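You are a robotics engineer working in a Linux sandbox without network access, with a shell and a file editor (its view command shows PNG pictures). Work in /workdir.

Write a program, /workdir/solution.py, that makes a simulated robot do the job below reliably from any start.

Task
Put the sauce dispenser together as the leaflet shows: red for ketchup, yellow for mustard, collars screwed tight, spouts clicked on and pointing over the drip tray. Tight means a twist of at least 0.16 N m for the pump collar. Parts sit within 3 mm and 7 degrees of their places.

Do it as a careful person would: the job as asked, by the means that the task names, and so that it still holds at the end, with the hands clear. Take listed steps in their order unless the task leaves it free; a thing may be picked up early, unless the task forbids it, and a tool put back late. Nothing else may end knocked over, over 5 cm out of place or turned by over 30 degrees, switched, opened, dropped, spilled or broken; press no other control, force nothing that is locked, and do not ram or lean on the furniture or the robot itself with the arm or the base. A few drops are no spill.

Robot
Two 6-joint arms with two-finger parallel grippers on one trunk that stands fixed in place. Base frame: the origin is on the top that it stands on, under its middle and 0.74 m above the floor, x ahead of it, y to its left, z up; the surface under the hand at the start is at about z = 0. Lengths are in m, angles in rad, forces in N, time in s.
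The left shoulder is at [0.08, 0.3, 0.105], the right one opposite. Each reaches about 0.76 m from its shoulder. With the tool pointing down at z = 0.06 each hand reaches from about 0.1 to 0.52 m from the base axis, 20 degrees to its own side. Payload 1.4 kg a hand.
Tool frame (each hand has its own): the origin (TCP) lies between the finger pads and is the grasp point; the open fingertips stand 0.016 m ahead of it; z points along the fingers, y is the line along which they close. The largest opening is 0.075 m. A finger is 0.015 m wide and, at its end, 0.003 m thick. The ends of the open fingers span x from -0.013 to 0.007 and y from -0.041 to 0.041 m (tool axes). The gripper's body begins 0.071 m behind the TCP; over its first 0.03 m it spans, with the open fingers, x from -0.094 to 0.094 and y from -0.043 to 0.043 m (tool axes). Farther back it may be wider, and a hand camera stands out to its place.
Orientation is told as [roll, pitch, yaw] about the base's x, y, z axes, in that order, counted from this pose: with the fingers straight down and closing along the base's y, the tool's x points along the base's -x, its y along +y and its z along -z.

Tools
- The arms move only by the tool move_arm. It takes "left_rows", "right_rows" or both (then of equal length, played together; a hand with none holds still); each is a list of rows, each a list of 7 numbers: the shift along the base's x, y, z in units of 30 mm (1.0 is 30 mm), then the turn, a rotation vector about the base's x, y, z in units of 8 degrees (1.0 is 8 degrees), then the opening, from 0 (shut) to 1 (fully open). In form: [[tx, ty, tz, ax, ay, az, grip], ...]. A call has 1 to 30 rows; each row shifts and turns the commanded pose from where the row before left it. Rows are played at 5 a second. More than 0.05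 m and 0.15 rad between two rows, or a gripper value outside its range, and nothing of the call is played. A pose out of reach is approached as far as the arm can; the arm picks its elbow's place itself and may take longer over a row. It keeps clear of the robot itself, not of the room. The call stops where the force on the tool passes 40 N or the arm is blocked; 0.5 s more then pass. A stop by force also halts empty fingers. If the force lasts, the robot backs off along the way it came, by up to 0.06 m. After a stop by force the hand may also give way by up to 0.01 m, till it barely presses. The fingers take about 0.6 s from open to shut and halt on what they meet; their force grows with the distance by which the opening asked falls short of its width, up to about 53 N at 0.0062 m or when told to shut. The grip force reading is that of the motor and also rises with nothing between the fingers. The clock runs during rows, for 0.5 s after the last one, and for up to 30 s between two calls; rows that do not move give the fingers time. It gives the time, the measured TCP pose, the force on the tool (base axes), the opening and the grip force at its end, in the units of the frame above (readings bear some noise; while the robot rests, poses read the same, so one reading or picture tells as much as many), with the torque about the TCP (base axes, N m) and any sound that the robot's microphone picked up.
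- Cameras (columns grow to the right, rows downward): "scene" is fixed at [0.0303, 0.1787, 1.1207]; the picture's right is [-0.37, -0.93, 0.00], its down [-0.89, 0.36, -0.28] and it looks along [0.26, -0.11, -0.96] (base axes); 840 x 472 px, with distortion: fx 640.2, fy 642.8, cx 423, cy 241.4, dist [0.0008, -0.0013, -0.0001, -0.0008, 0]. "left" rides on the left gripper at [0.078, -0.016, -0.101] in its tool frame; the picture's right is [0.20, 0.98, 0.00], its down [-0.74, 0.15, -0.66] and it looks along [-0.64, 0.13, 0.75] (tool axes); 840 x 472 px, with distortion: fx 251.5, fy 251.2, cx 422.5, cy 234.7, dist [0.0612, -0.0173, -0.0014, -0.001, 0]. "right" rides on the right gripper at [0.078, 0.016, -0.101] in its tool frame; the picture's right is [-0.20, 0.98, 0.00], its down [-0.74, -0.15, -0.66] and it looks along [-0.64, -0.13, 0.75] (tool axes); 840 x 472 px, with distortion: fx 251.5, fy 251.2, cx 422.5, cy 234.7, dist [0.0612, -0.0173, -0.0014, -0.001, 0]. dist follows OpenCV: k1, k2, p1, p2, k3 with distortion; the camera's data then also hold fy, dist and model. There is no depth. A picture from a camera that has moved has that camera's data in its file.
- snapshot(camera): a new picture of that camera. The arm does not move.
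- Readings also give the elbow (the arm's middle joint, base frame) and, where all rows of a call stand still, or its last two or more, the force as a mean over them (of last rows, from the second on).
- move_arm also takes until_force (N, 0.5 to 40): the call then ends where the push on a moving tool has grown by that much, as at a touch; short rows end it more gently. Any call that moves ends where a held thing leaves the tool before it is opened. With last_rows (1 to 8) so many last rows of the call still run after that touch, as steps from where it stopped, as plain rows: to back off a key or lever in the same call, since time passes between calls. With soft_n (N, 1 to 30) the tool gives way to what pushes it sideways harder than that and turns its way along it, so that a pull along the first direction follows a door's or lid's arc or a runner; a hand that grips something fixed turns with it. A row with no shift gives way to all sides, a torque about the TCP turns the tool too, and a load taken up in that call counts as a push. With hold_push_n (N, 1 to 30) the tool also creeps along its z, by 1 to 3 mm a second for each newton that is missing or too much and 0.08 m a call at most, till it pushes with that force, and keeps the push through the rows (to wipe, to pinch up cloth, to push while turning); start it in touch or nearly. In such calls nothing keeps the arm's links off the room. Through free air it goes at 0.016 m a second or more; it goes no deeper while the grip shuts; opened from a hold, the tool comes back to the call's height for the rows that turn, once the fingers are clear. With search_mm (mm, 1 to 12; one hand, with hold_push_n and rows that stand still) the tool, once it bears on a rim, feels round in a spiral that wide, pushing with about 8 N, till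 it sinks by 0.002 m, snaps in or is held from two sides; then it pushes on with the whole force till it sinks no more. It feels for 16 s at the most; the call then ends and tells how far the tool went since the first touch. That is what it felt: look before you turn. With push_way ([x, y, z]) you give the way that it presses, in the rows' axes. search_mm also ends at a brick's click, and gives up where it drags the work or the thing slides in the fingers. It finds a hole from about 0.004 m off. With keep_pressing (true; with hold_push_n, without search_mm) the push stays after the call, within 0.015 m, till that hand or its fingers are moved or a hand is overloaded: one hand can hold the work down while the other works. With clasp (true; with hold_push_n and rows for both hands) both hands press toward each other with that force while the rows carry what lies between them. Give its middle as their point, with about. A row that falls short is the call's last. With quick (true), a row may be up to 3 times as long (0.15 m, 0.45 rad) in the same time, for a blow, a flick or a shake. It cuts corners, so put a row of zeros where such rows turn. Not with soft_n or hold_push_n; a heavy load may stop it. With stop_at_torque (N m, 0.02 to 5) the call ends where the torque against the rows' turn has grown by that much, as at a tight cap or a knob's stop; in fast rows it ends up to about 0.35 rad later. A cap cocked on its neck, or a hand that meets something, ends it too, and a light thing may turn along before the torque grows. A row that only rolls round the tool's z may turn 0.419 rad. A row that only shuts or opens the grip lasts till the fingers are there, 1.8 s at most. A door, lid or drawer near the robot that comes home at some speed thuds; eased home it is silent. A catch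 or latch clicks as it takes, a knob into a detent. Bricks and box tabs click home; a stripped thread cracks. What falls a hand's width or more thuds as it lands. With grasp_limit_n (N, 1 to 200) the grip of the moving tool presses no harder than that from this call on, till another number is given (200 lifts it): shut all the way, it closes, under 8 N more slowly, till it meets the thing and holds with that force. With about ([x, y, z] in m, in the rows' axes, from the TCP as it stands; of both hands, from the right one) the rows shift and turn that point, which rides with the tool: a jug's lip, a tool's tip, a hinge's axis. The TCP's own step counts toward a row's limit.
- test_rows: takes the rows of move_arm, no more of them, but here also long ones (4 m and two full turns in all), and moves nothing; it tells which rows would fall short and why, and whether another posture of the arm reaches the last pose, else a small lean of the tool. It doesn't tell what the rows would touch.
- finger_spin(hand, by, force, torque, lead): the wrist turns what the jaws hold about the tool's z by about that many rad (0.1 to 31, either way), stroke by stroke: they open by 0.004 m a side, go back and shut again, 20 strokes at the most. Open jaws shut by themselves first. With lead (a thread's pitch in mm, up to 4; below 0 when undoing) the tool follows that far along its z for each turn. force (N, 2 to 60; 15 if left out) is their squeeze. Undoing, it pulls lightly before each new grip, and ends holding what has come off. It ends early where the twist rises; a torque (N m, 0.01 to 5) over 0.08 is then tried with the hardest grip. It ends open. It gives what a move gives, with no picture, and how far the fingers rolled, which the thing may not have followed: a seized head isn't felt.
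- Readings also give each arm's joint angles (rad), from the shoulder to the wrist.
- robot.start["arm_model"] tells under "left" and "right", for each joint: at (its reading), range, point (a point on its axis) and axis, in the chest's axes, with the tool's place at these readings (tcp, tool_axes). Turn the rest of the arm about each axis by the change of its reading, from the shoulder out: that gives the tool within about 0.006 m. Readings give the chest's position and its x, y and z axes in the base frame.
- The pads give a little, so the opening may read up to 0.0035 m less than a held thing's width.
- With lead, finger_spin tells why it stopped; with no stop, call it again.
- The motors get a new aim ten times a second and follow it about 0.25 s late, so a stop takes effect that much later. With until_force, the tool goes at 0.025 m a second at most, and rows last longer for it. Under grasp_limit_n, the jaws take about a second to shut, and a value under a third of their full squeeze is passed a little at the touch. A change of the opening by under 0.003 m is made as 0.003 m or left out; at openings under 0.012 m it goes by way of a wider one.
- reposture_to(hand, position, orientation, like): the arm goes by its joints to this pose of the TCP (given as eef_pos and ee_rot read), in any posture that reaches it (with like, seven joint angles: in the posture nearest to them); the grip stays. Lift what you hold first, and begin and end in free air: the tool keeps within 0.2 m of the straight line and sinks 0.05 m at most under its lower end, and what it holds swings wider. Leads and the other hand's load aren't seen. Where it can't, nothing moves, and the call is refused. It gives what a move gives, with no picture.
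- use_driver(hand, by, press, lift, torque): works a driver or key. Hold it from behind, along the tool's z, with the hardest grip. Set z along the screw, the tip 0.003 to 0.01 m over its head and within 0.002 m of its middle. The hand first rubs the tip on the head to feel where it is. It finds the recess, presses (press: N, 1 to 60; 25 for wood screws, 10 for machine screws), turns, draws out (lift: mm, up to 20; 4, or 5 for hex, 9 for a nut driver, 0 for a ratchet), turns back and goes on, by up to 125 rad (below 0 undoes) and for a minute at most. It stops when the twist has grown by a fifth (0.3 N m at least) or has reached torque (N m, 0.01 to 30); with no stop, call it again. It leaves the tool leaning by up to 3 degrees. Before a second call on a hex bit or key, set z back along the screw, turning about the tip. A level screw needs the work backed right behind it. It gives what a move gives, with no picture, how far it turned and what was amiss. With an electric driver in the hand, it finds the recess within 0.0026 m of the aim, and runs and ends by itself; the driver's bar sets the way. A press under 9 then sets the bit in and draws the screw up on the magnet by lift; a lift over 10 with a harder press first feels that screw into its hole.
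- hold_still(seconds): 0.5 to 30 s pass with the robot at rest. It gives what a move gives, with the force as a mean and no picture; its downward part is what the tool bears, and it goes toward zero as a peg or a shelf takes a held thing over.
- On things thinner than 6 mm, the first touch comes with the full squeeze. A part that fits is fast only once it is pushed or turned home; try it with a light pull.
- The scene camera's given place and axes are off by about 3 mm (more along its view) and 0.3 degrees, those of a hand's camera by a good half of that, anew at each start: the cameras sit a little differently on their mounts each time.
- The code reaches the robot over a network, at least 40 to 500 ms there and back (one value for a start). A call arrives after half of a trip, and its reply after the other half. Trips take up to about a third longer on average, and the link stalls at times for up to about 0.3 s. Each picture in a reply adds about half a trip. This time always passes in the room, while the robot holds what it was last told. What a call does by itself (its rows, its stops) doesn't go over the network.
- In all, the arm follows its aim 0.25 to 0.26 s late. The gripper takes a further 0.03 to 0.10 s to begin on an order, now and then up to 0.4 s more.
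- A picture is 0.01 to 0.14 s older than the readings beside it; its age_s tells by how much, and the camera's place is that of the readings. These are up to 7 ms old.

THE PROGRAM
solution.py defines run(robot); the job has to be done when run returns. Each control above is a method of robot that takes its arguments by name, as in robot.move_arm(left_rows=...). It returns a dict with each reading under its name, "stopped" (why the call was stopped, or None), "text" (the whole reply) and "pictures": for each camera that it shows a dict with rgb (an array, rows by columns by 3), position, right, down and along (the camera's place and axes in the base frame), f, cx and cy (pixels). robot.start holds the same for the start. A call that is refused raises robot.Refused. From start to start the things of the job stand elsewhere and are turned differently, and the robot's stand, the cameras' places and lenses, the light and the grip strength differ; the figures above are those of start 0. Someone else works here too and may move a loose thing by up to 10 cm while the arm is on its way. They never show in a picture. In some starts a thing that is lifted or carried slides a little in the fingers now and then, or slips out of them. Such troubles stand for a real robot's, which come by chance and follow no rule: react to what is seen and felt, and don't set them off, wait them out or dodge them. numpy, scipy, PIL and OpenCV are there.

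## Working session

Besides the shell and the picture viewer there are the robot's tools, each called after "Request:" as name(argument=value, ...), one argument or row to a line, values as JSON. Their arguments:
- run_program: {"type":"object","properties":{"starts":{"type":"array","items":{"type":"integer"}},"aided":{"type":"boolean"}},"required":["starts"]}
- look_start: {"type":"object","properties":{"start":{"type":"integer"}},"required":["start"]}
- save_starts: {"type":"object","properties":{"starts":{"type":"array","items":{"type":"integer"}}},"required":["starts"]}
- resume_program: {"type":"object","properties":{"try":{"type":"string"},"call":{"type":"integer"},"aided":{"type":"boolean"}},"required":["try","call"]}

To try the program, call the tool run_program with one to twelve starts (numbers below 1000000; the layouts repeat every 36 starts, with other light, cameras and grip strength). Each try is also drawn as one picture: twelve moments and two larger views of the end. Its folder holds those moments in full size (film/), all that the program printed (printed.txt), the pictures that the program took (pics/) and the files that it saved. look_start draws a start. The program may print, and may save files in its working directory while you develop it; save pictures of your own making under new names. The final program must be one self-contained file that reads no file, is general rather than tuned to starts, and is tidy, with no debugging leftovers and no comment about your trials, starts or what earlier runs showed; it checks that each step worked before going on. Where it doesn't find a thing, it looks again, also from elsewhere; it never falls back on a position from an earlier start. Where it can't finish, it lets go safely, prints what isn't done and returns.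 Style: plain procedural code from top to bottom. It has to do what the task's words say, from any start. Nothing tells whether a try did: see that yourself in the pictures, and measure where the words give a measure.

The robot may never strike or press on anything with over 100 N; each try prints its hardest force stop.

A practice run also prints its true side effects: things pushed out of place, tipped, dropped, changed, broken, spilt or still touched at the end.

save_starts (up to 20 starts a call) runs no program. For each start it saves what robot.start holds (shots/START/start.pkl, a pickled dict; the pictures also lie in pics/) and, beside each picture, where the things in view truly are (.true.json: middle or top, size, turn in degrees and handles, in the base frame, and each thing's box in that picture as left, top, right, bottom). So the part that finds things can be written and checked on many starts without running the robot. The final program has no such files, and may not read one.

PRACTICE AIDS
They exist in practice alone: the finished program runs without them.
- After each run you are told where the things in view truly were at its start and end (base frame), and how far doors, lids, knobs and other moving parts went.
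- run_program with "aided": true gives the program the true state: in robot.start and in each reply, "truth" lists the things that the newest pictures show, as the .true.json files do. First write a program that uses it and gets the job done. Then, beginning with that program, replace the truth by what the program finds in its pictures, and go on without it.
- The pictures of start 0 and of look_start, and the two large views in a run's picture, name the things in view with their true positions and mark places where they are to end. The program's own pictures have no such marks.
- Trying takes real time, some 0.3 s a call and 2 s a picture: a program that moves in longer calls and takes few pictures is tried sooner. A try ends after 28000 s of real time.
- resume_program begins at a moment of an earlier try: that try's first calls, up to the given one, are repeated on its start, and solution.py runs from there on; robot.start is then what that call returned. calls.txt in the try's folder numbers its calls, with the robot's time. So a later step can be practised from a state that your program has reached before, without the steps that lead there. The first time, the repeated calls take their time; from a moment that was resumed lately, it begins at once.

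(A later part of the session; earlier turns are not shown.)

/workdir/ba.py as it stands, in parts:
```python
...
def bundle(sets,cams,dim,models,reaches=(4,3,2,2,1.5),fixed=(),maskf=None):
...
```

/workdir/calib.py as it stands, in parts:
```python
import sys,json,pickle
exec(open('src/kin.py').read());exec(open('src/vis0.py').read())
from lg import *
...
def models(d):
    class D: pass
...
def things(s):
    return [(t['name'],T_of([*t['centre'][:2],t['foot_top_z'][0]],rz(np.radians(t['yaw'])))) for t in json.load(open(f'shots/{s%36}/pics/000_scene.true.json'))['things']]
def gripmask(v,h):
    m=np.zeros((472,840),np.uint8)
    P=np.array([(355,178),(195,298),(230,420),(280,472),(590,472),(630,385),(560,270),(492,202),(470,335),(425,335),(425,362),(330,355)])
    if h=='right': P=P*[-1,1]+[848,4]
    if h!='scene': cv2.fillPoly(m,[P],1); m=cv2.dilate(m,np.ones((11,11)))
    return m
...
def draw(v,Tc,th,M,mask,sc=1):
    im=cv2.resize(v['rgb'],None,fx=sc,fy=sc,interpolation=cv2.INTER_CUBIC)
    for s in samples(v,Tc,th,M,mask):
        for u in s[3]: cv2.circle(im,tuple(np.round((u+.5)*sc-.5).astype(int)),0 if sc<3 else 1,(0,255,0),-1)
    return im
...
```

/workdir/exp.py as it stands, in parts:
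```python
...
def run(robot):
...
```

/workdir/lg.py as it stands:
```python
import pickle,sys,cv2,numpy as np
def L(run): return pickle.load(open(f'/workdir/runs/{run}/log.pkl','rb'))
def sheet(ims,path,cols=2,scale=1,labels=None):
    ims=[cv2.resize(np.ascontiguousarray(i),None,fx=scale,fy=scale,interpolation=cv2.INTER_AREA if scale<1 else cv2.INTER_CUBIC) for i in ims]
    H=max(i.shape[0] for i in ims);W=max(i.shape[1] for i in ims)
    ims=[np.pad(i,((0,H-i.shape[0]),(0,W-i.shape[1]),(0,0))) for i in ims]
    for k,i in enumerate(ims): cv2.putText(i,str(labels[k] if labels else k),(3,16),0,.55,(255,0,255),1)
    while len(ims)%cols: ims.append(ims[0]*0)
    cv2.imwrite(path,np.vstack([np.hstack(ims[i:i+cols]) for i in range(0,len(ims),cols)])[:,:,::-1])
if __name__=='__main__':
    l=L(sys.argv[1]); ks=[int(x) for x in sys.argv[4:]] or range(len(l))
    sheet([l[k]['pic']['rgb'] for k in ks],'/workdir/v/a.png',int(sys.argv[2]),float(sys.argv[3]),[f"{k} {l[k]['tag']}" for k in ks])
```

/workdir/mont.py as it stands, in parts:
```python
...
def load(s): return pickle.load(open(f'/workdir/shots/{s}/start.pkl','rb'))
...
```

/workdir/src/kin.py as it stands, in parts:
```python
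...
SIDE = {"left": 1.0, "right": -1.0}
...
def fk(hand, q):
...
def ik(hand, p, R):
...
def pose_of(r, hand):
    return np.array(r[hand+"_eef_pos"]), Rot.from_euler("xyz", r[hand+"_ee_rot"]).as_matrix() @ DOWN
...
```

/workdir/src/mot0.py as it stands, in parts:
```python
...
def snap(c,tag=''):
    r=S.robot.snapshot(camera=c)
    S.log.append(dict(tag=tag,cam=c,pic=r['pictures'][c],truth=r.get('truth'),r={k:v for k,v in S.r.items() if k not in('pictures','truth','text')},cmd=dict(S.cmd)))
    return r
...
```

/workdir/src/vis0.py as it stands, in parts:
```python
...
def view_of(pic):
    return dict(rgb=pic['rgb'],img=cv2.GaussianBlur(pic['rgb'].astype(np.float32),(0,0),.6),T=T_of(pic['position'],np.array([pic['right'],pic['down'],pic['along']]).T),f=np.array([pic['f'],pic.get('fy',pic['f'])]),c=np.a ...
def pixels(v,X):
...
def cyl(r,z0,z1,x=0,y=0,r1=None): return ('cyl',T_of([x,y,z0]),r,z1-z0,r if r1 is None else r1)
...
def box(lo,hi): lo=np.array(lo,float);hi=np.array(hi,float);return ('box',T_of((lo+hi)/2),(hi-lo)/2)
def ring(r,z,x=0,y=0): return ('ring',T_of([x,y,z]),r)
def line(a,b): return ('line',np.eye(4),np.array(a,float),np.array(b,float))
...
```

View /workdir/v/a.png

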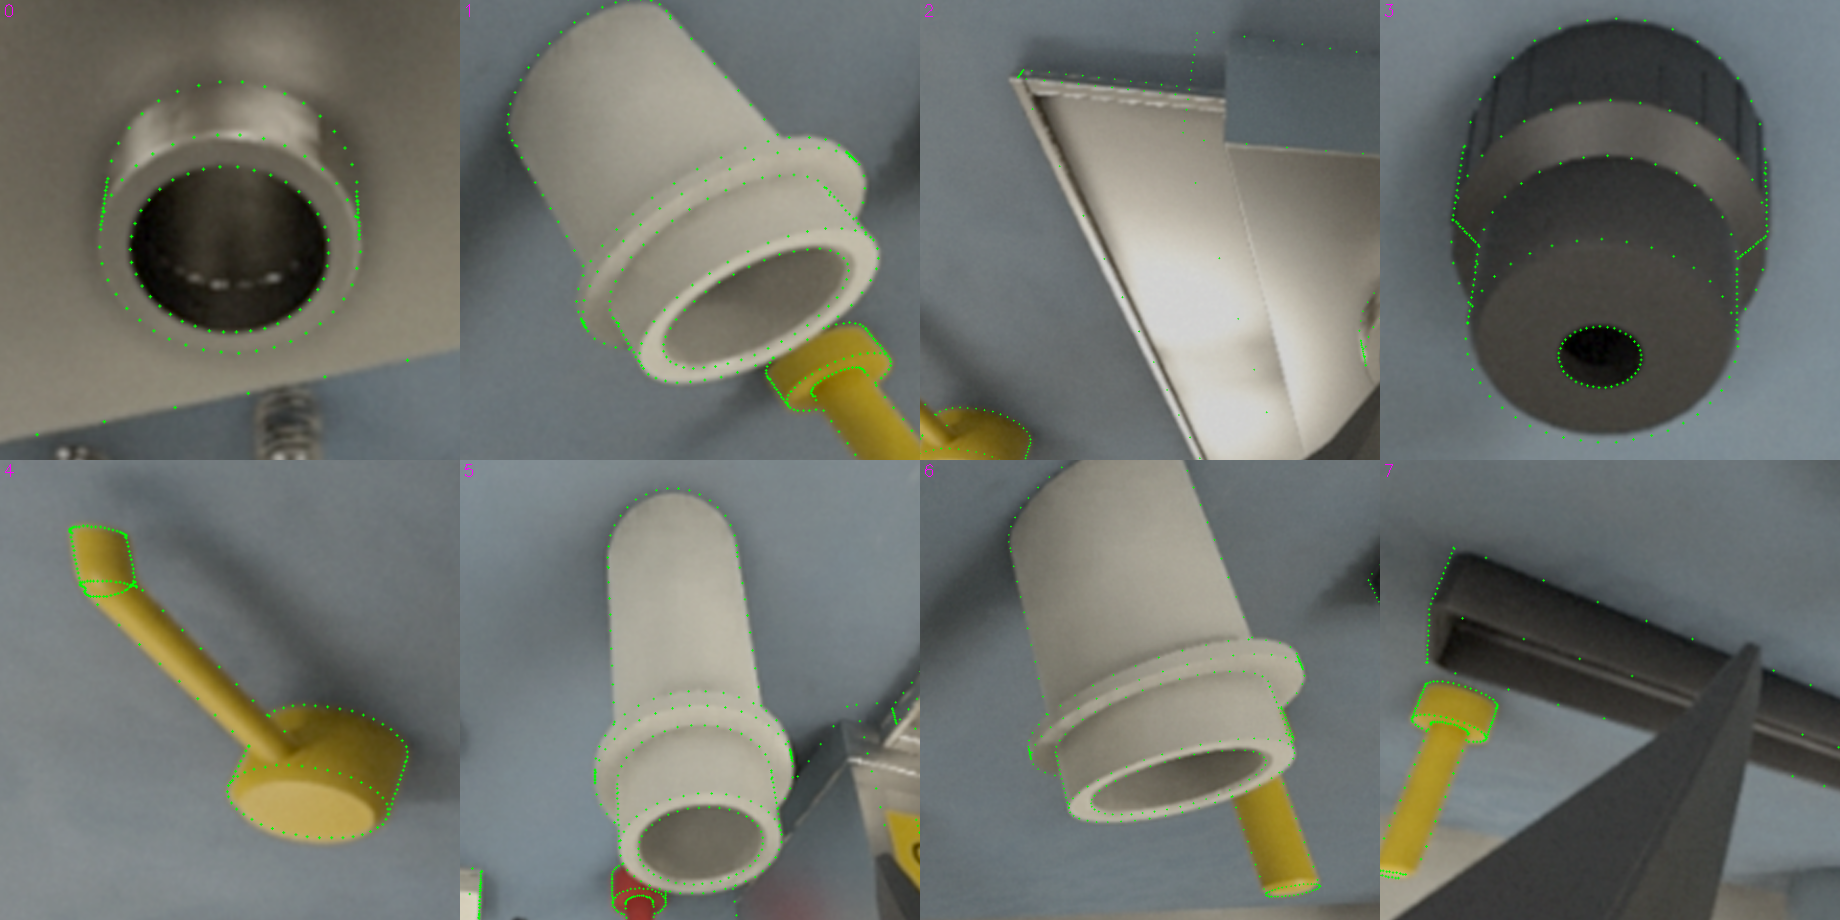

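```bash
cd /workdir; cat > ba3.py <<'E'
from ba import *
import calib
dim,sets,old=pickle.load(open('cal3.pkl','rb'))
dim.update(d_y0=-.0185,h_h=.009,h_y1=-.0235,h_w=.003,s_r2=.0145,s_h=.026,b_c=.002,b_r0=.0165,t_w=.002,t_x0=.092,t_y0=.021,t_x=.094,t_y=.024,l_x0=.012,l_x1=.102,l_z0=.05,l_z1=.08,p_r0=.012,p_c=.001,p_t=.002,p_r2=.005,b_f0=.076,b_f1=.079)
def rect(x,y0,y1,z,c=0): return [line([-x+c,y0,z],[x-c,y0,z]),line([-x+c,y1,z],[x-c,y1,z]),line([-x,y0+c,z],[-x,y1-c,z]),line([x,y0+c,z],[x,y1-c,z])]
def models2(d):
    M=models(d);D=type('D',(),d)
    M['pump spout']+=[cyl(D.s_r,D.s_h,.03,0,.035,r1=D.s_r2)]
    M['pump barrel'][0]=cyl(D.b_r,D.b_c,D.b_f0);M['pump barrel']+=[ring(D.b_r0,0.0001)]
    M['drip tray']=[box([-D.t_x,-D.t_y,0.002],[D.t_x,D.t_y,D.t_h])]+rect(D.t_x-D.t_w,-D.t_y+D.t_w,D.t_y-D.t_w,D.t_h,.004)
    m=M['sauce dispenser'];m[5]=box([-D.h_x,D.h_y,0],[D.h_x,D.h_y1,D.h_h]);m+=rect(D.h_x-D.h_w,D.h_y+D.h_w,D.h_y1-D.h_w,D.h_h)
    return M
if __name__=='__main__':
  cams=[];sets={4:things(4),21:things(21)}
  for c in old:
    e=L(c['run'])[c['k']];v=view_of(e['pic']);cams.append(dict(v=v,T=c['T'],mask=gripmask(v,e['cam']),set=int(c['run'].split('start')[1]),run=c['run'],k=c['k'],e=e))
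  dim=bundle(sets,cams,dim,models2,(4,4,3,3,3,2,2,2,2,1.5,1.5,1.5),fixed=('b_h','p_H','c_H','n_h','t_h','r_h'))
  pickle.dump((dim,sets,[dict(T=c['T'],T0=c['v']['T'],q=c['q'],run=c['run'],k=c['k'],cam=c['e']['cam'],r=c['e']['r'],cmd=c['e']['cmd']) for c in cams]),open('cal4.pkl','wb'))
E
python3 ba3.py | tail -2; cat > t.py <<'E'
from ba3 import *
dim,sets,cams=pickle.load(open('cal4.pkl','rb'));M=models2(dim);l=L('006_start4');ims=[]
for k,x,y,w in((20,240,90,160),(22,470,70,170),(22,320,130,140),(0,60,60,150),(35,570,120,200),(27,420,120,200),(27,650,120,260),(39,400,100,200)):
    c=[c for c in cams if c['run']=='006_start4' and c['k']==k]
    if not c: continue
    c=c[0];v=view_of(l[k]['pic']);v['rgb']=np.clip(255*(v['rgb']/255.)**.7,0,255).astype(np.uint8)
    im=np.pad(draw(v,c['T'],sets[4],M,gripmask(v,c['cam']),3),((300,300),(300,300),(0,0)))
    ims.append(cv2.resize(im[300+3*y-3*w//2:300+3*y+3*w//2,300+3*x-3*w//2:300+3*x+3*w//2],(460,460)))
sheet(ims,'v/a.png',4)
E
python3 t.py
```

```text
1.5 0.669
{'b_r': 18.1, 'b_fr': 23.0, 'b_f0': 75.2, 'b_f1': 79.1, 'b_tr': 18.1, 'b_in': 13.7, 'b_h': 97.0, 'p_r': 13.0, 'p_h': 15.9, 'p_rr': 6.6, 'p_H': 80.0, 'c_r': 28.9, 'c_h': 18.7, 'c_h2': 23.0, 'c_r2': 23.7, 'c_H': 40.0, 'c_in': 7.3, 's_r': 16.8, 's_h': 25.8, 's_tr': 4.2, 's_tz': 19.5, 's_l': 73.1, 's_e': 80.9, 's_ez': 9.3, 'd_x': 115.0, 'd_y0': -18.3, 'd_y1': 81.7, 'd_h': 89.9, 'n_x': 60.1, 'n_y': 31.8, 'n_r': 23.8, 'n_in': 18.3, 'n_h': 104.0, 'h_x': 98.9, 'h_y': -79.4, 'h_h': 8.5, 't_x': 93.0, 't_y': 21.9, 't_h': 22.0, 'r_x': 50.0, 'r_y': 19.8, 'r_h': 14.0, 'l_x0': 15.1, 'l_x1': 105.0, 'l_z0': 52.6, 'l_z1': 75.0, 'h_y1': -24.0, 'h_w': 0.8, 's_r2': 14.1, 'b_c': 2.4, 'b_r0': 15.8, 't_w': -0.1, 't_x0': 92.0, 't_y0': 21.0, 'p_r0': 12.0, 'p_c': 1.0, 'p_t': 2.0, 'p_r2': 5.0}
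```

View /workdir/v/a.png

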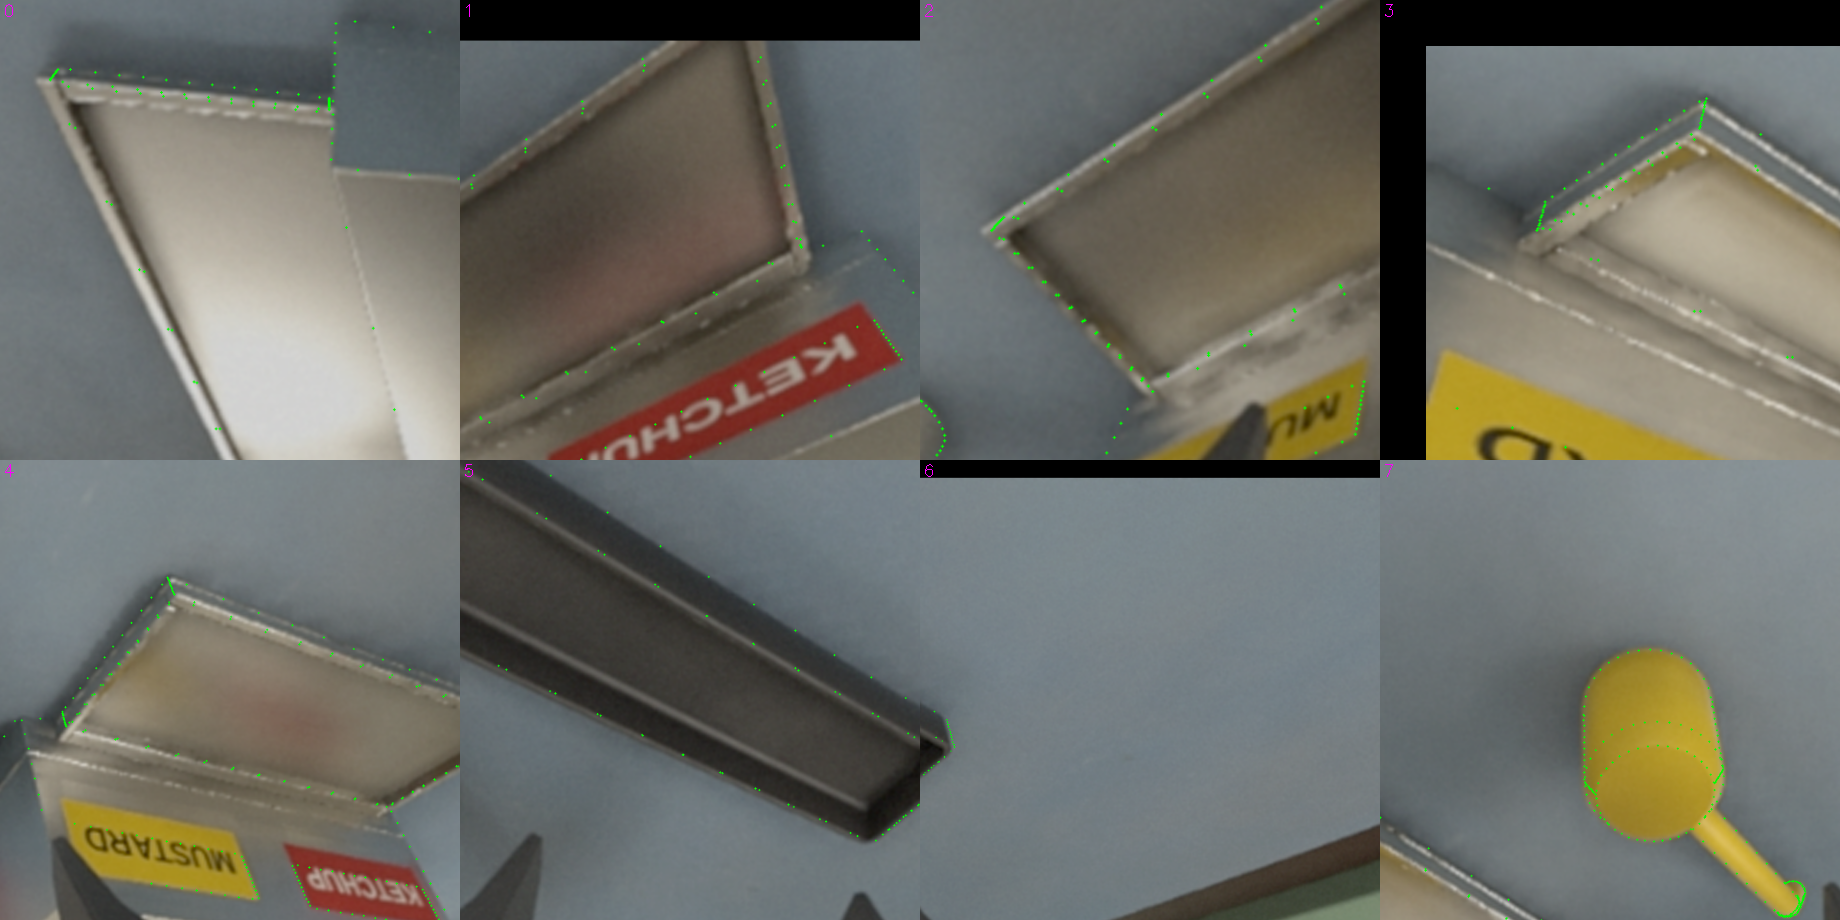

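```bash
cd /workdir; cat > t.py <<'E'
from calib import *
def jac(h,q):
    p,R=fk(h,q);J=[]
    for e in np.eye(6):
        p2,R2=fk(h,q+e*1e-5);J.append(np.r_[p2-p,Rot.from_matrix(R2@R.T).as_rotvec()]/1e-5)
    return np.array(J).T
for run in('005_start4','005_start40','005_start21'):
  l=L(run)
  for h in SIDE:
    E=[];Tq=[];D=[];prev=None
    for e in l:
        if e['cam']!=h: continue
        q=ik(h,*pose_of(e['r'],h));qc=ik(h,*e['cmd'][h]);tau=jac(h,q).T@np.r_[e['r'][h+'_force'],e['r'][h+'_torque']]
        if prev is not None: E.append(qc-q);Tq.append(tau);D.append(qc-prev)
        prev=qc
    E,Tq,D=map(np.array,(E,Tq,D));o=[]
    for j in range(6):
        m=abs(D[:,j])>.05;A=np.c_[np.sign(D[m,j]),np.ones(m.sum())];c=np.linalg.lstsq(A,E[m,j],rcond=None)[0];k=np.polyfit(E[:,j],Tq[:,j],1)
        o.append(f'b{c[0]*1000:.0f} o{c[1]*1000:.0f} s{(E[m,j]-A@c).std()*1000:.1f} kp{-k[0]:.0f}')
    print(run[4:],h,' | '.join(o))
E
python3 t.py
```

```text
start4 left b7 o-2 s3.2 kp15 | b14 o2 s6.5 kp-23 | b24 o-4 s3.7 kp49 | b23 o-0 s4.6 kp-2 | b18 o0 s1.8 kp1 | b17 o0 s3.6 kp2
start4 right b4 o1 s4.0 kp12 | b15 o2 s3.9 kp-19 | b20 o-6 s4.6 kp54 | b23 o-0 s2.4 kp0 | b16 o-1 s2.2 kp-1 | b18 o-1 s4.4 kp1
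start40 left b6 o-1 s3.0 kp22 | b12 o3 s5.9 kp-29 | b21 o-5 s2.3 kp56 | b23 o-1 s2.2 kp-1 | b20 o2 s2.7 kp0 | b17 o1 s2.4 kp2
start40 right b5 o1 s2.4 kp14 | b16 o1 s4.5 kp-18 | b20 o-7 s4.3 kp57 | b23 o1 s4.1 kp-2 | b16 o-1 s1.4 kp-1 | b18 o-2 s2.0 kp1
start21 left b8 o-2 s3.3 kp21 | b12 o2 s4.7 kp-32 | b21 o-4 s1.9 kp57 | b25 o-2 s1.8 kp2 | b16 o1 s1.7 kp0 | b21 o0 s3.0 kp3
start21 right b6 o-0 s2.5 kp21 | b17 o1 s5.2 kp-9 | b20 o-8 s3.9 kp44 | b21 o2 s4.9 kp-1 | b18 o-2 s2.2 kp-6 | b18 o-1 s2.6 kp-1
```

```bash
cd /workdir; df -h . | tail -1; mkdir -p old; mv src/*.py old/; sed -i "s#src/kin.py#old/kin.py#;s#src/vis0.py#old/vis0.py#" calib.py
cat > src/a_head.py <<'E'
"""Assembles the sauce dispenser in the leaflet's order.

Poses are 4x4 matrices in a frame whose z = 0 is the table top. The scene camera maps
the table, the hand cameras calibrate the arms on that map, and every part is then
picked, lined up over its place by sight, fitted and checked.
"""
from types import SimpleNamespace

import cv2
import numpy as np
from scipy.spatial.transform import Rotation

MM, DEG = 0.001, np.pi / 180
SIDE = {"left": 1.0, "right": -1.0}
S = SimpleNamespace()  # all that the program knows about the robot and the table


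# ---------------------------------------------------------------- geometry

def shift(x=0.0, y=0.0, z=0.0):
    T = np.tile(np.eye(4), np.broadcast(x, y, z).shape + (1, 1))
    T[..., 0, 3], T[..., 1, 3], T[..., 2, 3] = x, y, z
    return T


def turn(axis, angle):
    i, j = {"x": (1, 2), "y": (2, 0), "z": (0, 1)}[axis]
    T = np.tile(np.eye(4), np.shape(angle) + (1, 1))
    T[..., i, i] = T[..., j, j] = np.cos(angle)
    T[..., j, i], T[..., i, j] = np.sin(angle), -np.sin(angle)
    return T


def pose(place, axes):
    T = shift(*place)
    T[:3, :3] = axes
    return T


def apply(T, points):
    return points @ np.swapaxes(T[..., :3, :3], -1, -2) + (T[..., None, :3, 3] if T.ndim > 2 else T[:3, 3])


def nudged(T, step):
    """T shifted by step[:3] and turned about its own origin by step[3:], in the outer axes."""
    return pose(T[:3, 3] + step[:3], cv2.Rodrigues(np.array(step[3:], float))[0] @ T[:3, :3])


def difference(T, origin):
    """The step that nudges origin to T."""
    return np.r_[T[:3, 3] - origin[:3, 3], Rotation.from_matrix(T[:3, :3] @ origin[:3, :3].T).as_rotvec()]


def axes_along(direction):
    z = direction / norm(direction)
    x = np.cross([0, 1, 0] if abs(z[1]) < 0.9 else [1, 0, 0], z)
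    x /= norm(x)
    return np.array([x, np.cross(z, x), z]).T


def heading(T):
    return np.arctan2(T[1, 0], T[0, 0])


def leaning(T):
    return np.arccos(np.clip(T[2, 2], -1, 1))


inv, norm = np.linalg.inv, np.linalg.norm
DOWN = turn("y", np.pi)

E
cat > src/b_shapes.py <<'E'

# ---------------------------------------------------------------- the parts' shapes (mm)

def solid(form, T, size):
    return SimpleNamespace(form=form, T=T, back=inv(T), size=np.array(size, float) * MM)


def cylinder(radius, z0, z1, x=0, y=0, top=None):
    return solid("cylinder", shift(x * MM, y * MM, z0 * MM), [radius, top or radius, z1 - z0])


def tube(radius, a, b):
    along = np.subtract(b, a)
    return solid("cylinder", pose(np.multiply(a, MM), axes_along(along)), [radius, radius, norm(along)])


def box(low, high):
    return solid("box", shift(*np.add(low, high) / 2 * MM), np.subtract(high, low) / 2)


def ring(radius, z, x=0, y=0):
    return solid("ring", shift(x * MM, y * MM, z * MM), [radius])


SHAPES = {
    "dispenser": [box([-115, -18.4, 0], [115, 81.6, 90]), box([-99, -81.3, 0], [99, -18.4, 9])]
    + [s for x in (-60, 60) for s in (cylinder(24, 90, 104, x, 31.6), ring(18.4, 104, x, 31.6))],
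    "tray": [box([-94, -24, 1], [94, 24, 22])],
    "barrel": [cylinder(18, 2.3, 75), cylinder(23, 75, 79), cylinder(18, 79, 97), ring(13.9, 97),
               cylinder(15.8, 0, 2.3, top=18)],
    "ball": [solid("sphere", shift(z=9.5 * MM), [9.5])],
    "spring": [cylinder(13, 0, 40)],
    "plunger": [cylinder(13, 0, 16), cylinder(6.5, 16, 80)],
    "collar": [cylinder(29, 0, 18.7), cylinder(29, 18.7, 23, top=23.7), cylinder(23.7, 23, 40), ring(7.4, 40)],
    "spout": [cylinder(17, 0, 26), cylinder(17, 26, 30, top=14), tube(4.2, [0, 0, 19.5], [0, -73, 19.5]),
              tube(4.2, [0, -73, 19.5], [0, -81, 9.3])],
    "rest": [box([-50, -20, 0], [50, 20, 14])],
}
LABELS = {"red": box([-105, -18.7, 50], [-15, -18.4, 75]), "yellow": box([15, -18.7, 50], [105, -18.4, 75])}
SHAPES["dispenser"] += LABELS.values()
NECKS = {"red": shift(-60 * MM, 31.6 * MM), "yellow": shift(60 * MM, 31.6 * MM)}

ANGLES = (np.arange(48) + 0.5) * 2 * np.pi / 48
CIRCLE = np.c_[np.cos(ANGLES), np.sin(ANGLES), 0 * ANGLES]
CORNERS = np.array([[x, y, z] for x in (-1, 1) for y in (-1, 1) for z in (-1, 1)], float)


def corners(s):
    """Points whose convex hull is the solid."""
    if s.form == "box":
        return apply(s.T, CORNERS * s.size)
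    if s.form == "sphere":
        return apply(s.T, np.vstack([CIRCLE[::3] * np.cos(a) + [0, 0, np.sin(a)] for a in np.arange(-3, 4) / 2]) * s.size)
    if s.form == "ring":
        return apply(s.T, CIRCLE[::2] * s.size)
    return apply(s.T, np.vstack([CIRCLE[::2] * s.size[0], CIRCLE[::2] * s.size[1] + [0, 0, s.size[2]]]))


HULLS = {kind: [corners(s) for s in shape if s.form != "ring"] for kind, shape in SHAPES.items()}
POINTS = {kind: np.vstack(hulls) for kind, hulls in HULLS.items()}
MIDDLE = {kind: (points.min(0) + points.max(0)) / 2 for kind, points in POINTS.items()}
RADIUS = {kind: norm(points - MIDDLE[kind], axis=1).max() for kind, points in POINTS.items()}


def distance_to(kind, points):
    """Signed distance of points (in the part's frame) from the part."""
    nearest = np.full(points.shape[:-1], np.inf)
    for s in SHAPES[kind]:
        if s.form == "ring":
            continue
        p = apply(s.back, points)
        if s.form == "box":
            d = abs(p) - s.size
        elif s.form == "sphere":
            d = norm(p, axis=-1, keepdims=True) - s.size
        else:
            d = np.stack([norm(p[..., :2], axis=-1) - s.size[:2].max(), abs(p[..., 2] - s.size[2] / 2) - s.size[2] / 2], -1)
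        nearest = np.minimum(nearest, norm(np.maximum(d, 0), axis=-1) + np.minimum(d.max(-1), 0))
    return nearest


def hides(kind, points, eye):
    """Which points the part hides from the eye (all in the part's frame)."""
    hidden = np.zeros(len(points), bool)
    for s in SHAPES[kind]:
        if s.form == "ring":
            continue
        p = apply(s.back, points)
        ray = apply(s.back, eye) - p + 1e-12
        enter, leave = np.zeros(len(p)), np.ones(len(p))
        slabs = []
        if s.form == "box":
            slabs = [(k, 2e-5 - s.size[k], s.size[k] - 2e-5) for k in range(3)]
        else:
            n = 3 if s.form == "sphere" else 2
            a, b = (ray[:, :n] ** 2).sum(1), (p[:, :n] * ray[:, :n]).sum(1)
            root = np.sqrt(np.maximum(b * b - a * ((p[:, :n] ** 2).sum(1) - (s.size[:2].min() - 2e-4) ** 2), 0))
            enter, leave = np.maximum(enter, (-b - root) / a), np.minimum(leave, (root - b) / a)
            if n == 2:
                slabs = [(2, 2e-5, s.size[2] - 2e-5)]
        for k, low, high in slabs:
            t0, t1 = (low - p[:, k]) / ray[:, k], (high - p[:, k]) / ray[:, k]
            enter, leave = np.maximum(enter, np.minimum(t0, t1)), np.minimum(leave, np.maximum(t0, t1))
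        hidden |= leave > enter + 1e-6
    return hidden


def outline(kind, eye):
    """The part's edges and silhouette as seen from the eye: points, and steps to their neighbours."""
    points, steps = [], []
    for s in SHAPES[kind]:
        e = apply(s.back, eye)
        rings, lines = [], []
        if s.form == "ring":
            rings = [CIRCLE * s.size]
        elif s.form == "sphere":
            k = s.size[0] / norm(e)
            rings = [(CIRCLE * np.sqrt(1 - k * k) + [0, 0, k]) * s.size @ axes_along(e).T]
        elif s.form == "box":
            lines = [(a * s.size, b * s.size) for a in CORNERS for b in CORNERS if (b >= a).all() and (b - a).sum() == 2]
        else:
            rings = [CIRCLE * s.size[0], CIRCLE * s.size[1] + [0, 0, s.size[2]]]
            for side in (-1, 1):
                a = np.arctan2(e[1], e[0]) + side * np.arccos(min(1, s.size[0] / (norm(e[:2]) + 1e-9)))
                out = np.array([np.cos(a), np.sin(a), 0])
                lines.append((out * s.size[0], out * s.size[1] + [0, 0, s.size[2]]))
        for r in rings:
            points.append(apply(s.T, r))
            steps.append((np.roll(r, -1, 0) - np.roll(r, 1, 0)) / 2 @ s.T[:3, :3].T)
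        for a, b in lines:
            n = min(int(norm(b - a) / (2.5 * MM)), 40)
            if n:
                points.append(apply(s.T, a + (b - a) * (np.arange(n)[:, None] + 0.5) / n))
                steps.append(np.tile(s.T[:3, :3] @ (b - a) / n, (n, 1)))
    return np.vstack(points), np.vstack(steps)


def new_thing(kind, colour, T):
    """state is loose, held or fitted; a fitted part's seat is its pose on the dispenser."""
    return SimpleNamespace(kind=kind, colour=colour, T=T, state="loose", seat=None)


def middle_of(thing):
    return apply(thing.T, MIDDLE[thing.kind])

E
cat > src/c_arm.py <<'E'

# ---------------------------------------------------------------- the arms

# Joints: base, shoulder, elbow, wrist pitch, wrist yaw, roll.
SHOULDER, UPPER_ARM, FOREARM, FOREARM_BEND, WRIST = shift(0.02, 0, 0.1053), 0.264, 0.2522, 0.2405, 0.0742
TCP_ON_WRIST = shift(0.0445, 0, 0.166)
JOINT_LOW = np.array([-2.58, -1.535, 0.3, -1.535, -1.535, -2.059])
JOINT_HIGH = np.array([2.58, 2.059, 3.05, 1.535, 1.535, 2.059])
FRICTION = np.array([6, 14, 21, 23, 17, 18]) * 1e-3  # how far each joint trails its command
DROOP = np.array([0, 2, -5, 0, 0, 0]) * 1e-3
STIFFNESS = np.array([80, 80, 80, 10, 10, 10.0])
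SAG = np.array([0.4, 0.4, 0.7]) * DEG
FULL_OPENING = 0.075
# Calibration of an arm: joint offsets, shift of its base, shift and turn of its camera.
ARM_DOUBT = np.r_[np.array([0.5, 0.5, 0.5, 3, 3, 3]) * DEG, [15 * MM] * 3, [1.5 * MM] * 3, [0.2 * DEG] * 3]


def base_of(hand):
    return np.array([0.06, 0.3 * SIDE[hand], 0.0])


def links(hand, q):
    """Frames at the shoulder, the elbow, the wrist's pitch joint, its middle, and the tool."""
    shoulder = shift(*base_of(hand)) @ turn("z", q[..., 0]) @ SHOULDER @ turn("y", q[..., 1])
    elbow = shoulder @ shift(z=UPPER_ARM) @ turn("y", q[..., 2] - FOREARM_BEND)
    pitch = elbow @ shift(z=FOREARM) @ turn("y", q[..., 3] + FOREARM_BEND)
    wrist = pitch @ shift(z=WRIST)
    return shoulder, elbow, pitch, wrist, wrist @ turn("x", -q[..., 4]) @ turn("z", -q[..., 5]) @ TCP_ON_WRIST


def solve_joints(hand, T):
    """Inverse of links(); NaN where the pose is out of reach."""
    w = (T @ inv(TCP_ON_WRIST))[..., :3, 3] - base_of(hand)
    swing = np.arctan2(w[..., 1], w[..., 0])
    local = turn("z", -swing) @ T
    pitch = np.arctan2(local[..., 0, 2], local[..., 2, 2]) % (2 * np.pi)
    x = np.hypot(w[..., 0], w[..., 1]) - SHOULDER[0, 3] - WRIST * np.sin(pitch)
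    z = w[..., 2] - SHOULDER[2, 3] - WRIST * np.cos(pitch)
    cosine = (x * x + z * z - UPPER_ARM ** 2 - FOREARM ** 2) / (2 * UPPER_ARM * FOREARM)
    bend = np.arccos(np.where(abs(cosine) < 1, cosine, np.nan))
    lift = np.arctan2(x, z) - np.arctan2(FOREARM * np.sin(bend), UPPER_ARM + FOREARM * np.cos(bend))
    return np.stack([swing, lift, bend + FOREARM_BEND, pitch - lift - bend - FOREARM_BEND,
                     np.arcsin(np.clip(local[..., 1, 2], -1, 1)), -np.arctan2(local[..., 1, 0], local[..., 1, 1])], -1)


def joint_room(q):
    return np.nan_to_num(np.minimum(q - JOINT_LOW, JOINT_HIGH - q).min(-1), nan=-1.0)


def joint_error(q, calibration):
    """True joint angles less the read ones."""
    lever = np.sin(np.cumsum(q[..., 1:4], -1) - [0, FOREARM_BEND, 0])
    error = np.zeros(q.shape) + calibration[:6]
    error[..., 1:4] += SAG * lever @ np.array([[0.6, 0, 0], [0.4, 1, 0], [0, 0, 1]])
    return error


def true_links(hand, q, calibration=None):
    calibration = S.calibration[hand] if calibration is None else calibration
    return [shift(*calibration[6:9]) @ T for T in links(hand, q + joint_error(q, calibration))]


def tool_at(hand, q):
    return true_links(hand, q)[-1]


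def joints_for(hand, T):
    """The joint readings at which the tool truly stands at T."""
    calibration = S.calibration[hand]
    q = solve_joints(hand, shift(*-calibration[6:9]) @ T)
    return q - joint_error(q - joint_error(q, calibration), calibration)


def camera_at(hand, q, calibration):
    return true_links(hand, q, calibration)[-1] @ nudged(S.mount[hand], calibration[9:])


def jacobian(hand, q, point):
    """How a point that rides on the tool moves with each joint."""
    places = apply(tool_at(hand, q + np.vstack([np.zeros(6), np.eye(6) * 1e-5])), point[None])[:, 0]
    return (places[1:] - places[0]).T / 1e-5


# Balls (x, y, z, radius in mm) that fill the robot. A finger's y counts from its pad.
FINGER_BALLS = np.array([[2, 1, 12, 4], [2, 1, 3, 5], [-7, 1, 2, 5], [1, 2, -12, 7], [-14, 2, -12, 7],
                         [-2, 5, -28, 10], [-20, 5, -28, 10], [-5, 10, -45, 13], [-28, 10, -45, 13],
                         [-7, 12, -60, 14], [-30, 12, -60, 14], [-55, 12, -62, 14]]) * MM
BODY_BALLS = np.array([[x, y, -80, 18] for x in (-10, -44, -78) for y in (-28, 0, 28)]
                      + [[-44.5, 0, z, 34] for z in (-112, -140, -170)]
                      + [[84, -17, -107, 17], [52, -12, -114, 11], [25, -8, -120, 11], [0, -4, -125, 11]]) * MM
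LINK_BALLS = [np.array(balls) * MM for balls in (
    [[0, 0, -50, 48], [0, 0, 0, 50], [0, 0, 60, 42], [0, 0, 115, 38], [0, 0, 170, 42], [0, 0, 220, 52]],
    [[0, 0, 0, 54], [-40, 0, 40, 45], [-45, 0, 90, 38], [-32, 0, 140, 36], [-18, 0, 190, 38]],
    [[0, 0, 0, 46]], [[-55, 0, -5, 42]])]
ARM_BALL_COUNT = sum(len(balls) for balls in LINK_BALLS)
TRUNK_BALLS = np.array([[0, 0, 15, 52]] + [[0, 0, z, 42 if z < 120 else 30] for z in range(60, 900, 30)]) * MM


def hand_balls(hand, opening):
    finger = FINGER_BALLS + [0, opening / 2, 0, 0]
    return np.vstack([finger, finger * [1, -1, 1, 1], BODY_BALLS * [1, SIDE[hand], 1, 1]])


def arm_balls(hand, q, on_tool):
    groups = LINK_BALLS + [on_tool]
    centres = [apply(T, balls[:, :3]) for T, balls in zip(true_links(hand, q), groups)]
    return np.concatenate(centres, -2), np.concatenate([balls[:, 3] for balls in groups])

E
cat > src/d_motion.py <<'E'

# ---------------------------------------------------------------- moving

def read_pose(reply, hand):
    axes = Rotation.from_euler("xyz", reply[hand + "_ee_rot"]).as_matrix()
    return pose(reply[hand + "_eef_pos"], axes) @ DOWN


def take_readings(reply):
    S.reply = reply
    S.heard += reply["text"].lower().count("click")
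    for hand in SIDE:
        S.q[hand] = solve_joints(hand, read_pose(reply, hand))
        S.opening[hand] = reply[hand + "_opening"]
        if S.held[hand]:
            S.held[hand].T = tool_now(hand) @ S.held[hand].in_hand


def tool_now(hand):
    return tool_at(hand, S.q[hand])


def rows_through(hand, commands):
    """Rows of move_arm that take the commanded joint angles through the given ones."""
    rows, before = [], S.command[hand]
    for q in np.clip(commands, JOINT_LOW + 0.004, JOINT_HIGH - 0.004):
        whole = difference(links(hand, q)[-1], links(hand, before)[-1])
        count = int(max(norm(whole[:3]) / 0.045, norm(whole[3:]) / 0.14)) + 1
        poses = links(hand, np.linspace(before, q, count + 1))[-1]
        for a, b in zip(poses, poses[1:]):
            step = difference(b, a)
            rows.append([*map(float, step[:3] / 0.03), *map(float, step[3:] / (8 * DEG)), S.grip[hand]])
        before = q
    S.command[hand] = before
    return rows


def send(hand, commands, **options):
    """Plays joint commands. False if the call was cut short; the command is then no longer known."""
    rows = rows_through(hand, commands)
    for k in range(0, len(rows), 30):
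        take_readings(S.robot.move_arm(**{hand + "_rows": rows[k:k + 30]}, **options))
        if S.reply["stopped"] or (abs(S.q[hand] - S.command[hand]) > 0.35).any():
            S.command[hand], S.synced[hand] = S.q[hand].copy(), False
            return False
    return True


def resync(hand):
    """In free air: commands the pose that the hand has, so that the command is known again."""
    q = np.clip(S.q[hand], JOINT_LOW + 0.05, JOINT_HIGH - 0.05)
    T = links(hand, q)[-1]
    angles = Rotation.from_matrix((T @ inv(DOWN))[:3, :3]).as_euler("xyz")
    try:
        take_readings(S.robot.reposture_to(hand=hand, position=T[:3, 3].tolist(), orientation=angles.tolist(),
                                           like=S.reply[hand + "_joint angles"]))
    except S.robot.Refused:
        return
    S.command[hand], S.synced[hand] = q, True


def follow(hand, path, push=None, **options):
    """Moves along a path of joint readings, each joint's command leading it by its friction.

    A joint that goes on in the direction in which it is already pulled keeps the lead it has.
    push (joint offsets) is added on top, to press on something.
    """
    before = S.q[hand]
    lead = np.clip(S.command[hand] - before - DROOP - S.push[hand], -1.7 * FRICTION, 1.7 * FRICTION)
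    S.push[hand] = np.zeros(6) if push is None else push
    commands = []
    for q in path:
        way = np.sign(q - before) * (abs(q - before) > 3e-4)
        lead = np.where((way != 0) & (way * lead < 0.6 * FRICTION), 0.9 * way * FRICTION, lead)
        commands.append(q + lead + DROOP + S.push[hand])
        before = np.where(way != 0, q, before)
    return send(hand, commands, **options)


def glide(hand, goal, step=12 * MM, **options):
    """Moves the tool to the goal in a straight line. False if that can't be done."""
    start = tool_now(hand)
    whole = difference(goal, start)
    count = int(max(norm(whole[:3]) / step, norm(whole[3:]) / (6 * step))) + 1
    path = joints_for(hand, np.array([nudged(start, whole * k / count) for k in range(1, count + 1)]))
    return joint_room(path).min() > -0.03 and follow(hand, path, **options)


def settle(hand, goal, point=np.zeros(3), within=0.6 * MM, tries=6):
    """Brings a point of the tool to where it lies at the goal pose. Gives what is left of the way."""
    for attempt in range(tries + 1):
        now = tool_now(hand)
        left = apply(goal, point) - apply(now, point)
        askew = norm(difference(goal, now)[3:]) > 1.0 * DEG
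        if attempt == tries or (norm(left * [1, 1, 0.6]) < within and not askew):
            return left
        if askew or norm(left) > 8 * MM:
            glide(hand, goal)
        else:
            step = np.linalg.solve(jacobian(hand, S.q[hand], point)[:, :3], left)
            follow(hand, [S.q[hand] + np.r_[np.clip(step, -0.05, 0.05), 0, 0, 0]])


def set_grip(hand, opening, force=200):
    S.grip[hand] = float(np.clip(opening / FULL_OPENING, 0, 1))
    take_readings(S.robot.move_arm(**{hand + "_rows": [[0.0] * 6 + [S.grip[hand]]] * 2}, grasp_limit_n=force))

E
cat > src/e_sight.py <<'E'

# ---------------------------------------------------------------- pictures

FINGER_HULLS = [np.array(points) * MM for points in (
    [[7, 0, 16], [7, 3, 16], [-4, 0, 15], [-4, 3, 15], [8, 0, -15], [8, 7, -15], [-22, 0, -15], [-22, 7, -15]],
    [[8, 0, -15], [8, 7, -15], [-22, 0, -15], [-22, 7, -15], [8, 25, -53], [8, 26, -70], [8, 0, -70], [-55, 0, -70],
     [-55, 26, -70]])]
BODY_HULL = corners(box([-94, -48, -110], [8, 48, -63]))


def camera_pose(picture):
    return pose(picture["position"], np.array([picture["right"], picture["down"], picture["along"]]).T)


def project(view, points):
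    p = (points - view.T[:3, 3]) @ view.T[:3, :3]
    xy = p[..., :2] / np.maximum(p[..., 2:], 1e-3)
    x, y = xy[..., 0], xy[..., 1]
    k1, k2, p1, p2, k3 = view.dist
    r2 = np.minimum(x * x + y * y, 4.2)
    scale = 1 + r2 * (k1 + r2 * (k2 + r2 * k3))
    bent = np.stack([x * scale + 2 * p1 * x * y + p2 * (r2 + 2 * x * x),
                     y * scale + p1 * (r2 + 2 * y * y) + 2 * p2 * x * y], -1)
    return np.clip(bent * view.f + view.centre, -3000, 3000)


def at_pixels(image, pixels, outside=0):
    x, y = np.round(pixels[..., 0]).astype(int), np.round(pixels[..., 1]).astype(int)
    inside = (x >= 2) & (y >= 2) & (x < image.shape[1] - 2) & (y < image.shape[0] - 2)
    return np.where(inside, image[y * inside, x * inside], outside)


def paint(mask, pixels):
    cv2.fillConvexPoly(mask, cv2.convexHull(np.round(pixels * 16).astype(np.int32)), 1, shift=4)


def robot_mask(view):
    """The pixels that the robot may cover."""
    mask = np.zeros(view.image.shape[:2], np.uint8)
    groups = [(TRUNK_BALLS[:, :3], TRUNK_BALLS[:, 3])]
    for hand in SIDE:
        centres, radii = arm_balls(hand, S.q[hand], hand_balls(hand, S.opening[hand]))
        if hand == view.camera:
            tool = view.T @ inv(nudged(S.mount[hand], S.calibration[hand][9:]))
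            fingers = [(hull + [0, S.opening[hand] / 2, 0]) * [1, s, 1] for hull in FINGER_HULLS for s in (-1, 1)]
            for hull in fingers + [BODY_HULL]:
                paint(mask, project(view, apply(tool, hull)))
            centres, radii = centres[:6], radii[:6]
        else:
            radii = radii + 6 * MM
        groups.append((centres, radii))
        plate = base_of(hand) + CORNERS * [0.04, 0.105, 0.002]
        if ((plate - view.T[:3, 3]) @ view.T[:3, 2]).min() > 0.02:
            paint(mask, project(view, plate))
    for centres, radii in groups:
        for centre, radius in zip(centres - view.T[:3, 3], radii):
            if centre @ view.T[:3, 2] > 1.2 * radius:
                rim = CIRCLE[::3] @ axes_along(centre).T * radius / np.sqrt(1 - (radius / norm(centre)) ** 2)
                paint(mask, project(view, view.T[:3, 3] + centre + rim))
    return cv2.dilate(mask, np.ones((3, 3) if view.camera == "scene" else (7, 7))) > 0


def view_of(camera, picture):
    view = SimpleNamespace(camera=camera, image=cv2.GaussianBlur(picture["rgb"].astype(np.float32), (0, 0), 0.6),
                           f=np.array([picture["f"], picture.get("fy", picture["f"])]),
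                           centre=np.array([picture["cx"], picture["cy"]]), dist=picture.get("dist", np.zeros(5)),
                           given=camera_pose(picture), colours=None)
    if camera == "scene":
        view.T = nudged(view.given, S.scene_error)
    else:
        view.q = S.q[camera] = solve_joints(camera, view.given @ inv(S.mount[camera]))
        view.T = camera_at(camera, view.q, S.calibration[camera])
        if S.held[camera]:
            S.held[camera].T = tool_now(camera) @ S.held[camera].in_hand
    view.robot = robot_mask(view)
    return view


def look(camera):
    return view_of(camera, S.robot.snapshot(camera=camera)["pictures"][camera])


# ---------------------------------------------------------------- fitting shapes to edges

def in_the_way(view, points, but):
    """Which points other things hide."""
    eye, hidden = view.T[:3, 3], np.zeros(len(points), bool)
    rays = (points - eye) / norm(points - eye, axis=1, keepdims=True)
    for thing in S.things:
        near = norm(np.cross(rays, middle_of(thing) - eye), axis=1) < RADIUS[thing.kind]
        if thing is not but and near.any():
            back = inv(thing.T)
            hidden[near] |= hides(thing.kind, apply(back, points[near]), apply(back, eye))
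    return hidden


def edge_offsets(view, pixels, normals, reach):
    """Along each normal: the distance to the likeliest edge in the picture, and its strength."""
    pitch = 0.5 if reach <= 6 else 1.0
    along = np.arange(-reach - 1, reach + 1.01, pitch)
    profile = 0
    for side in (-1, 0, 1):
        grid = ((pixels + side * normals[:, ::-1] * [1, -1])[:, None] + along[:, None] * normals[:, None]).astype(np.float32)
        profile = profile + cv2.remap(view.image, grid, None, cv2.INTER_LINEAR, borderMode=cv2.BORDER_REPLICATE) / 3
    slope = norm(profile[:, 2:] - profile[:, :-2], axis=2) / (2 * pitch)
    before, here, after, along = slope[:, :-2], slope[:, 1:-1], slope[:, 2:], along[2:-2]
    merit = ((here >= before) & (here > after)) * np.sqrt(here) * np.exp(-(along / reach) ** 2)
    best = np.arange(len(pixels)), merit.argmax(1)
    a, b, c = before[best], here[best], after[best]
    return along[best[1]] + pitch * np.clip(0.5 * (a - c) / np.minimum(a - 2 * b + c, -1e-6), -0.5, 0.5), b * (merit[best] > 0)


def edge_terms(view, thing, T, reach):
    """For the thing's visible edges at pose T: how they move with the pose, and where the picture has them."""
    back = inv(T)
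    local, steps = outline(thing.kind, apply(back, view.T[:3, 3]))
    points, steps = apply(T, local), steps @ T[:3, :3].T
    pixels = project(view, points)
    tangents = (project(view, points + 0.1 * steps) - pixels) * 10
    length = norm(tangents, axis=1) + 1e-9
    facing = ~hides(thing.kind, local, apply(back, view.T[:3, 3]))
    seen = facing & ~at_pixels(view.robot, pixels, True)
    seen[seen] = ~in_the_way(view, points[seen], thing)
    if seen.sum() < 8:
        return None
    share = length[seen].sum() / length[facing].sum()
    points, pixels, length = points[seen], pixels[seen], length[seen]
    normals = tangents[seen][:, ::-1] * [1, -1] / length[:, None]
    pull = np.stack([((project(view, points + 1e-5 * e) - pixels) * normals).sum(1) / 1e-5 for e in np.eye(3)], 1)
    offsets, strength = edge_offsets(view, pixels, normals, reach)
    spacing = np.minimum(length / 3, 1)
    return SimpleNamespace(J=np.c_[pull, np.cross(points - T[:3, 3], pull)], offsets=offsets, pixels=pixels, share=share,
                           weights=spacing * np.minimum(strength / 8, 1) ** 2 / 0.6 ** 2,
                           match=np.average((abs(offsets) < 0.9) & (strength > 3), weights=spacing))


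def robust(terms, residuals, reach):
    return terms.weights / (1 + (residuals / (0.35 * reach)) ** 2) ** 2


def refine(view, thing, T, doubt, prior=None, reaches=(5, 3, 2, 2), axes=np.eye(3)):
    """Fits the thing's pose to the picture's edges; doubt is its spread about prior, in the given axes.

    Gives the pose and the share of its visible edges that the picture confirms.
    """
    prior = T if prior is None else prior
    frame = np.kron(np.eye(2), axes)
    belief = frame @ np.diag(1 / np.square(doubt)) @ frame.T
    for reach in reaches:
        terms = edge_terms(view, thing, T, reach)
        if terms is None:
            return T, 0.0
        step = np.zeros(6)
        for _ in range(4):
            weighted = terms.J.T * robust(terms, terms.offsets - terms.J @ step, reach)
            step = np.linalg.solve(weighted @ terms.J + belief, weighted @ terms.offsets - belief @ difference(T, prior))
        T = nudged(T, step)
    return T, terms.match

E
```

```text
/dev/vda        252G  1.9G   80G   3% /
```

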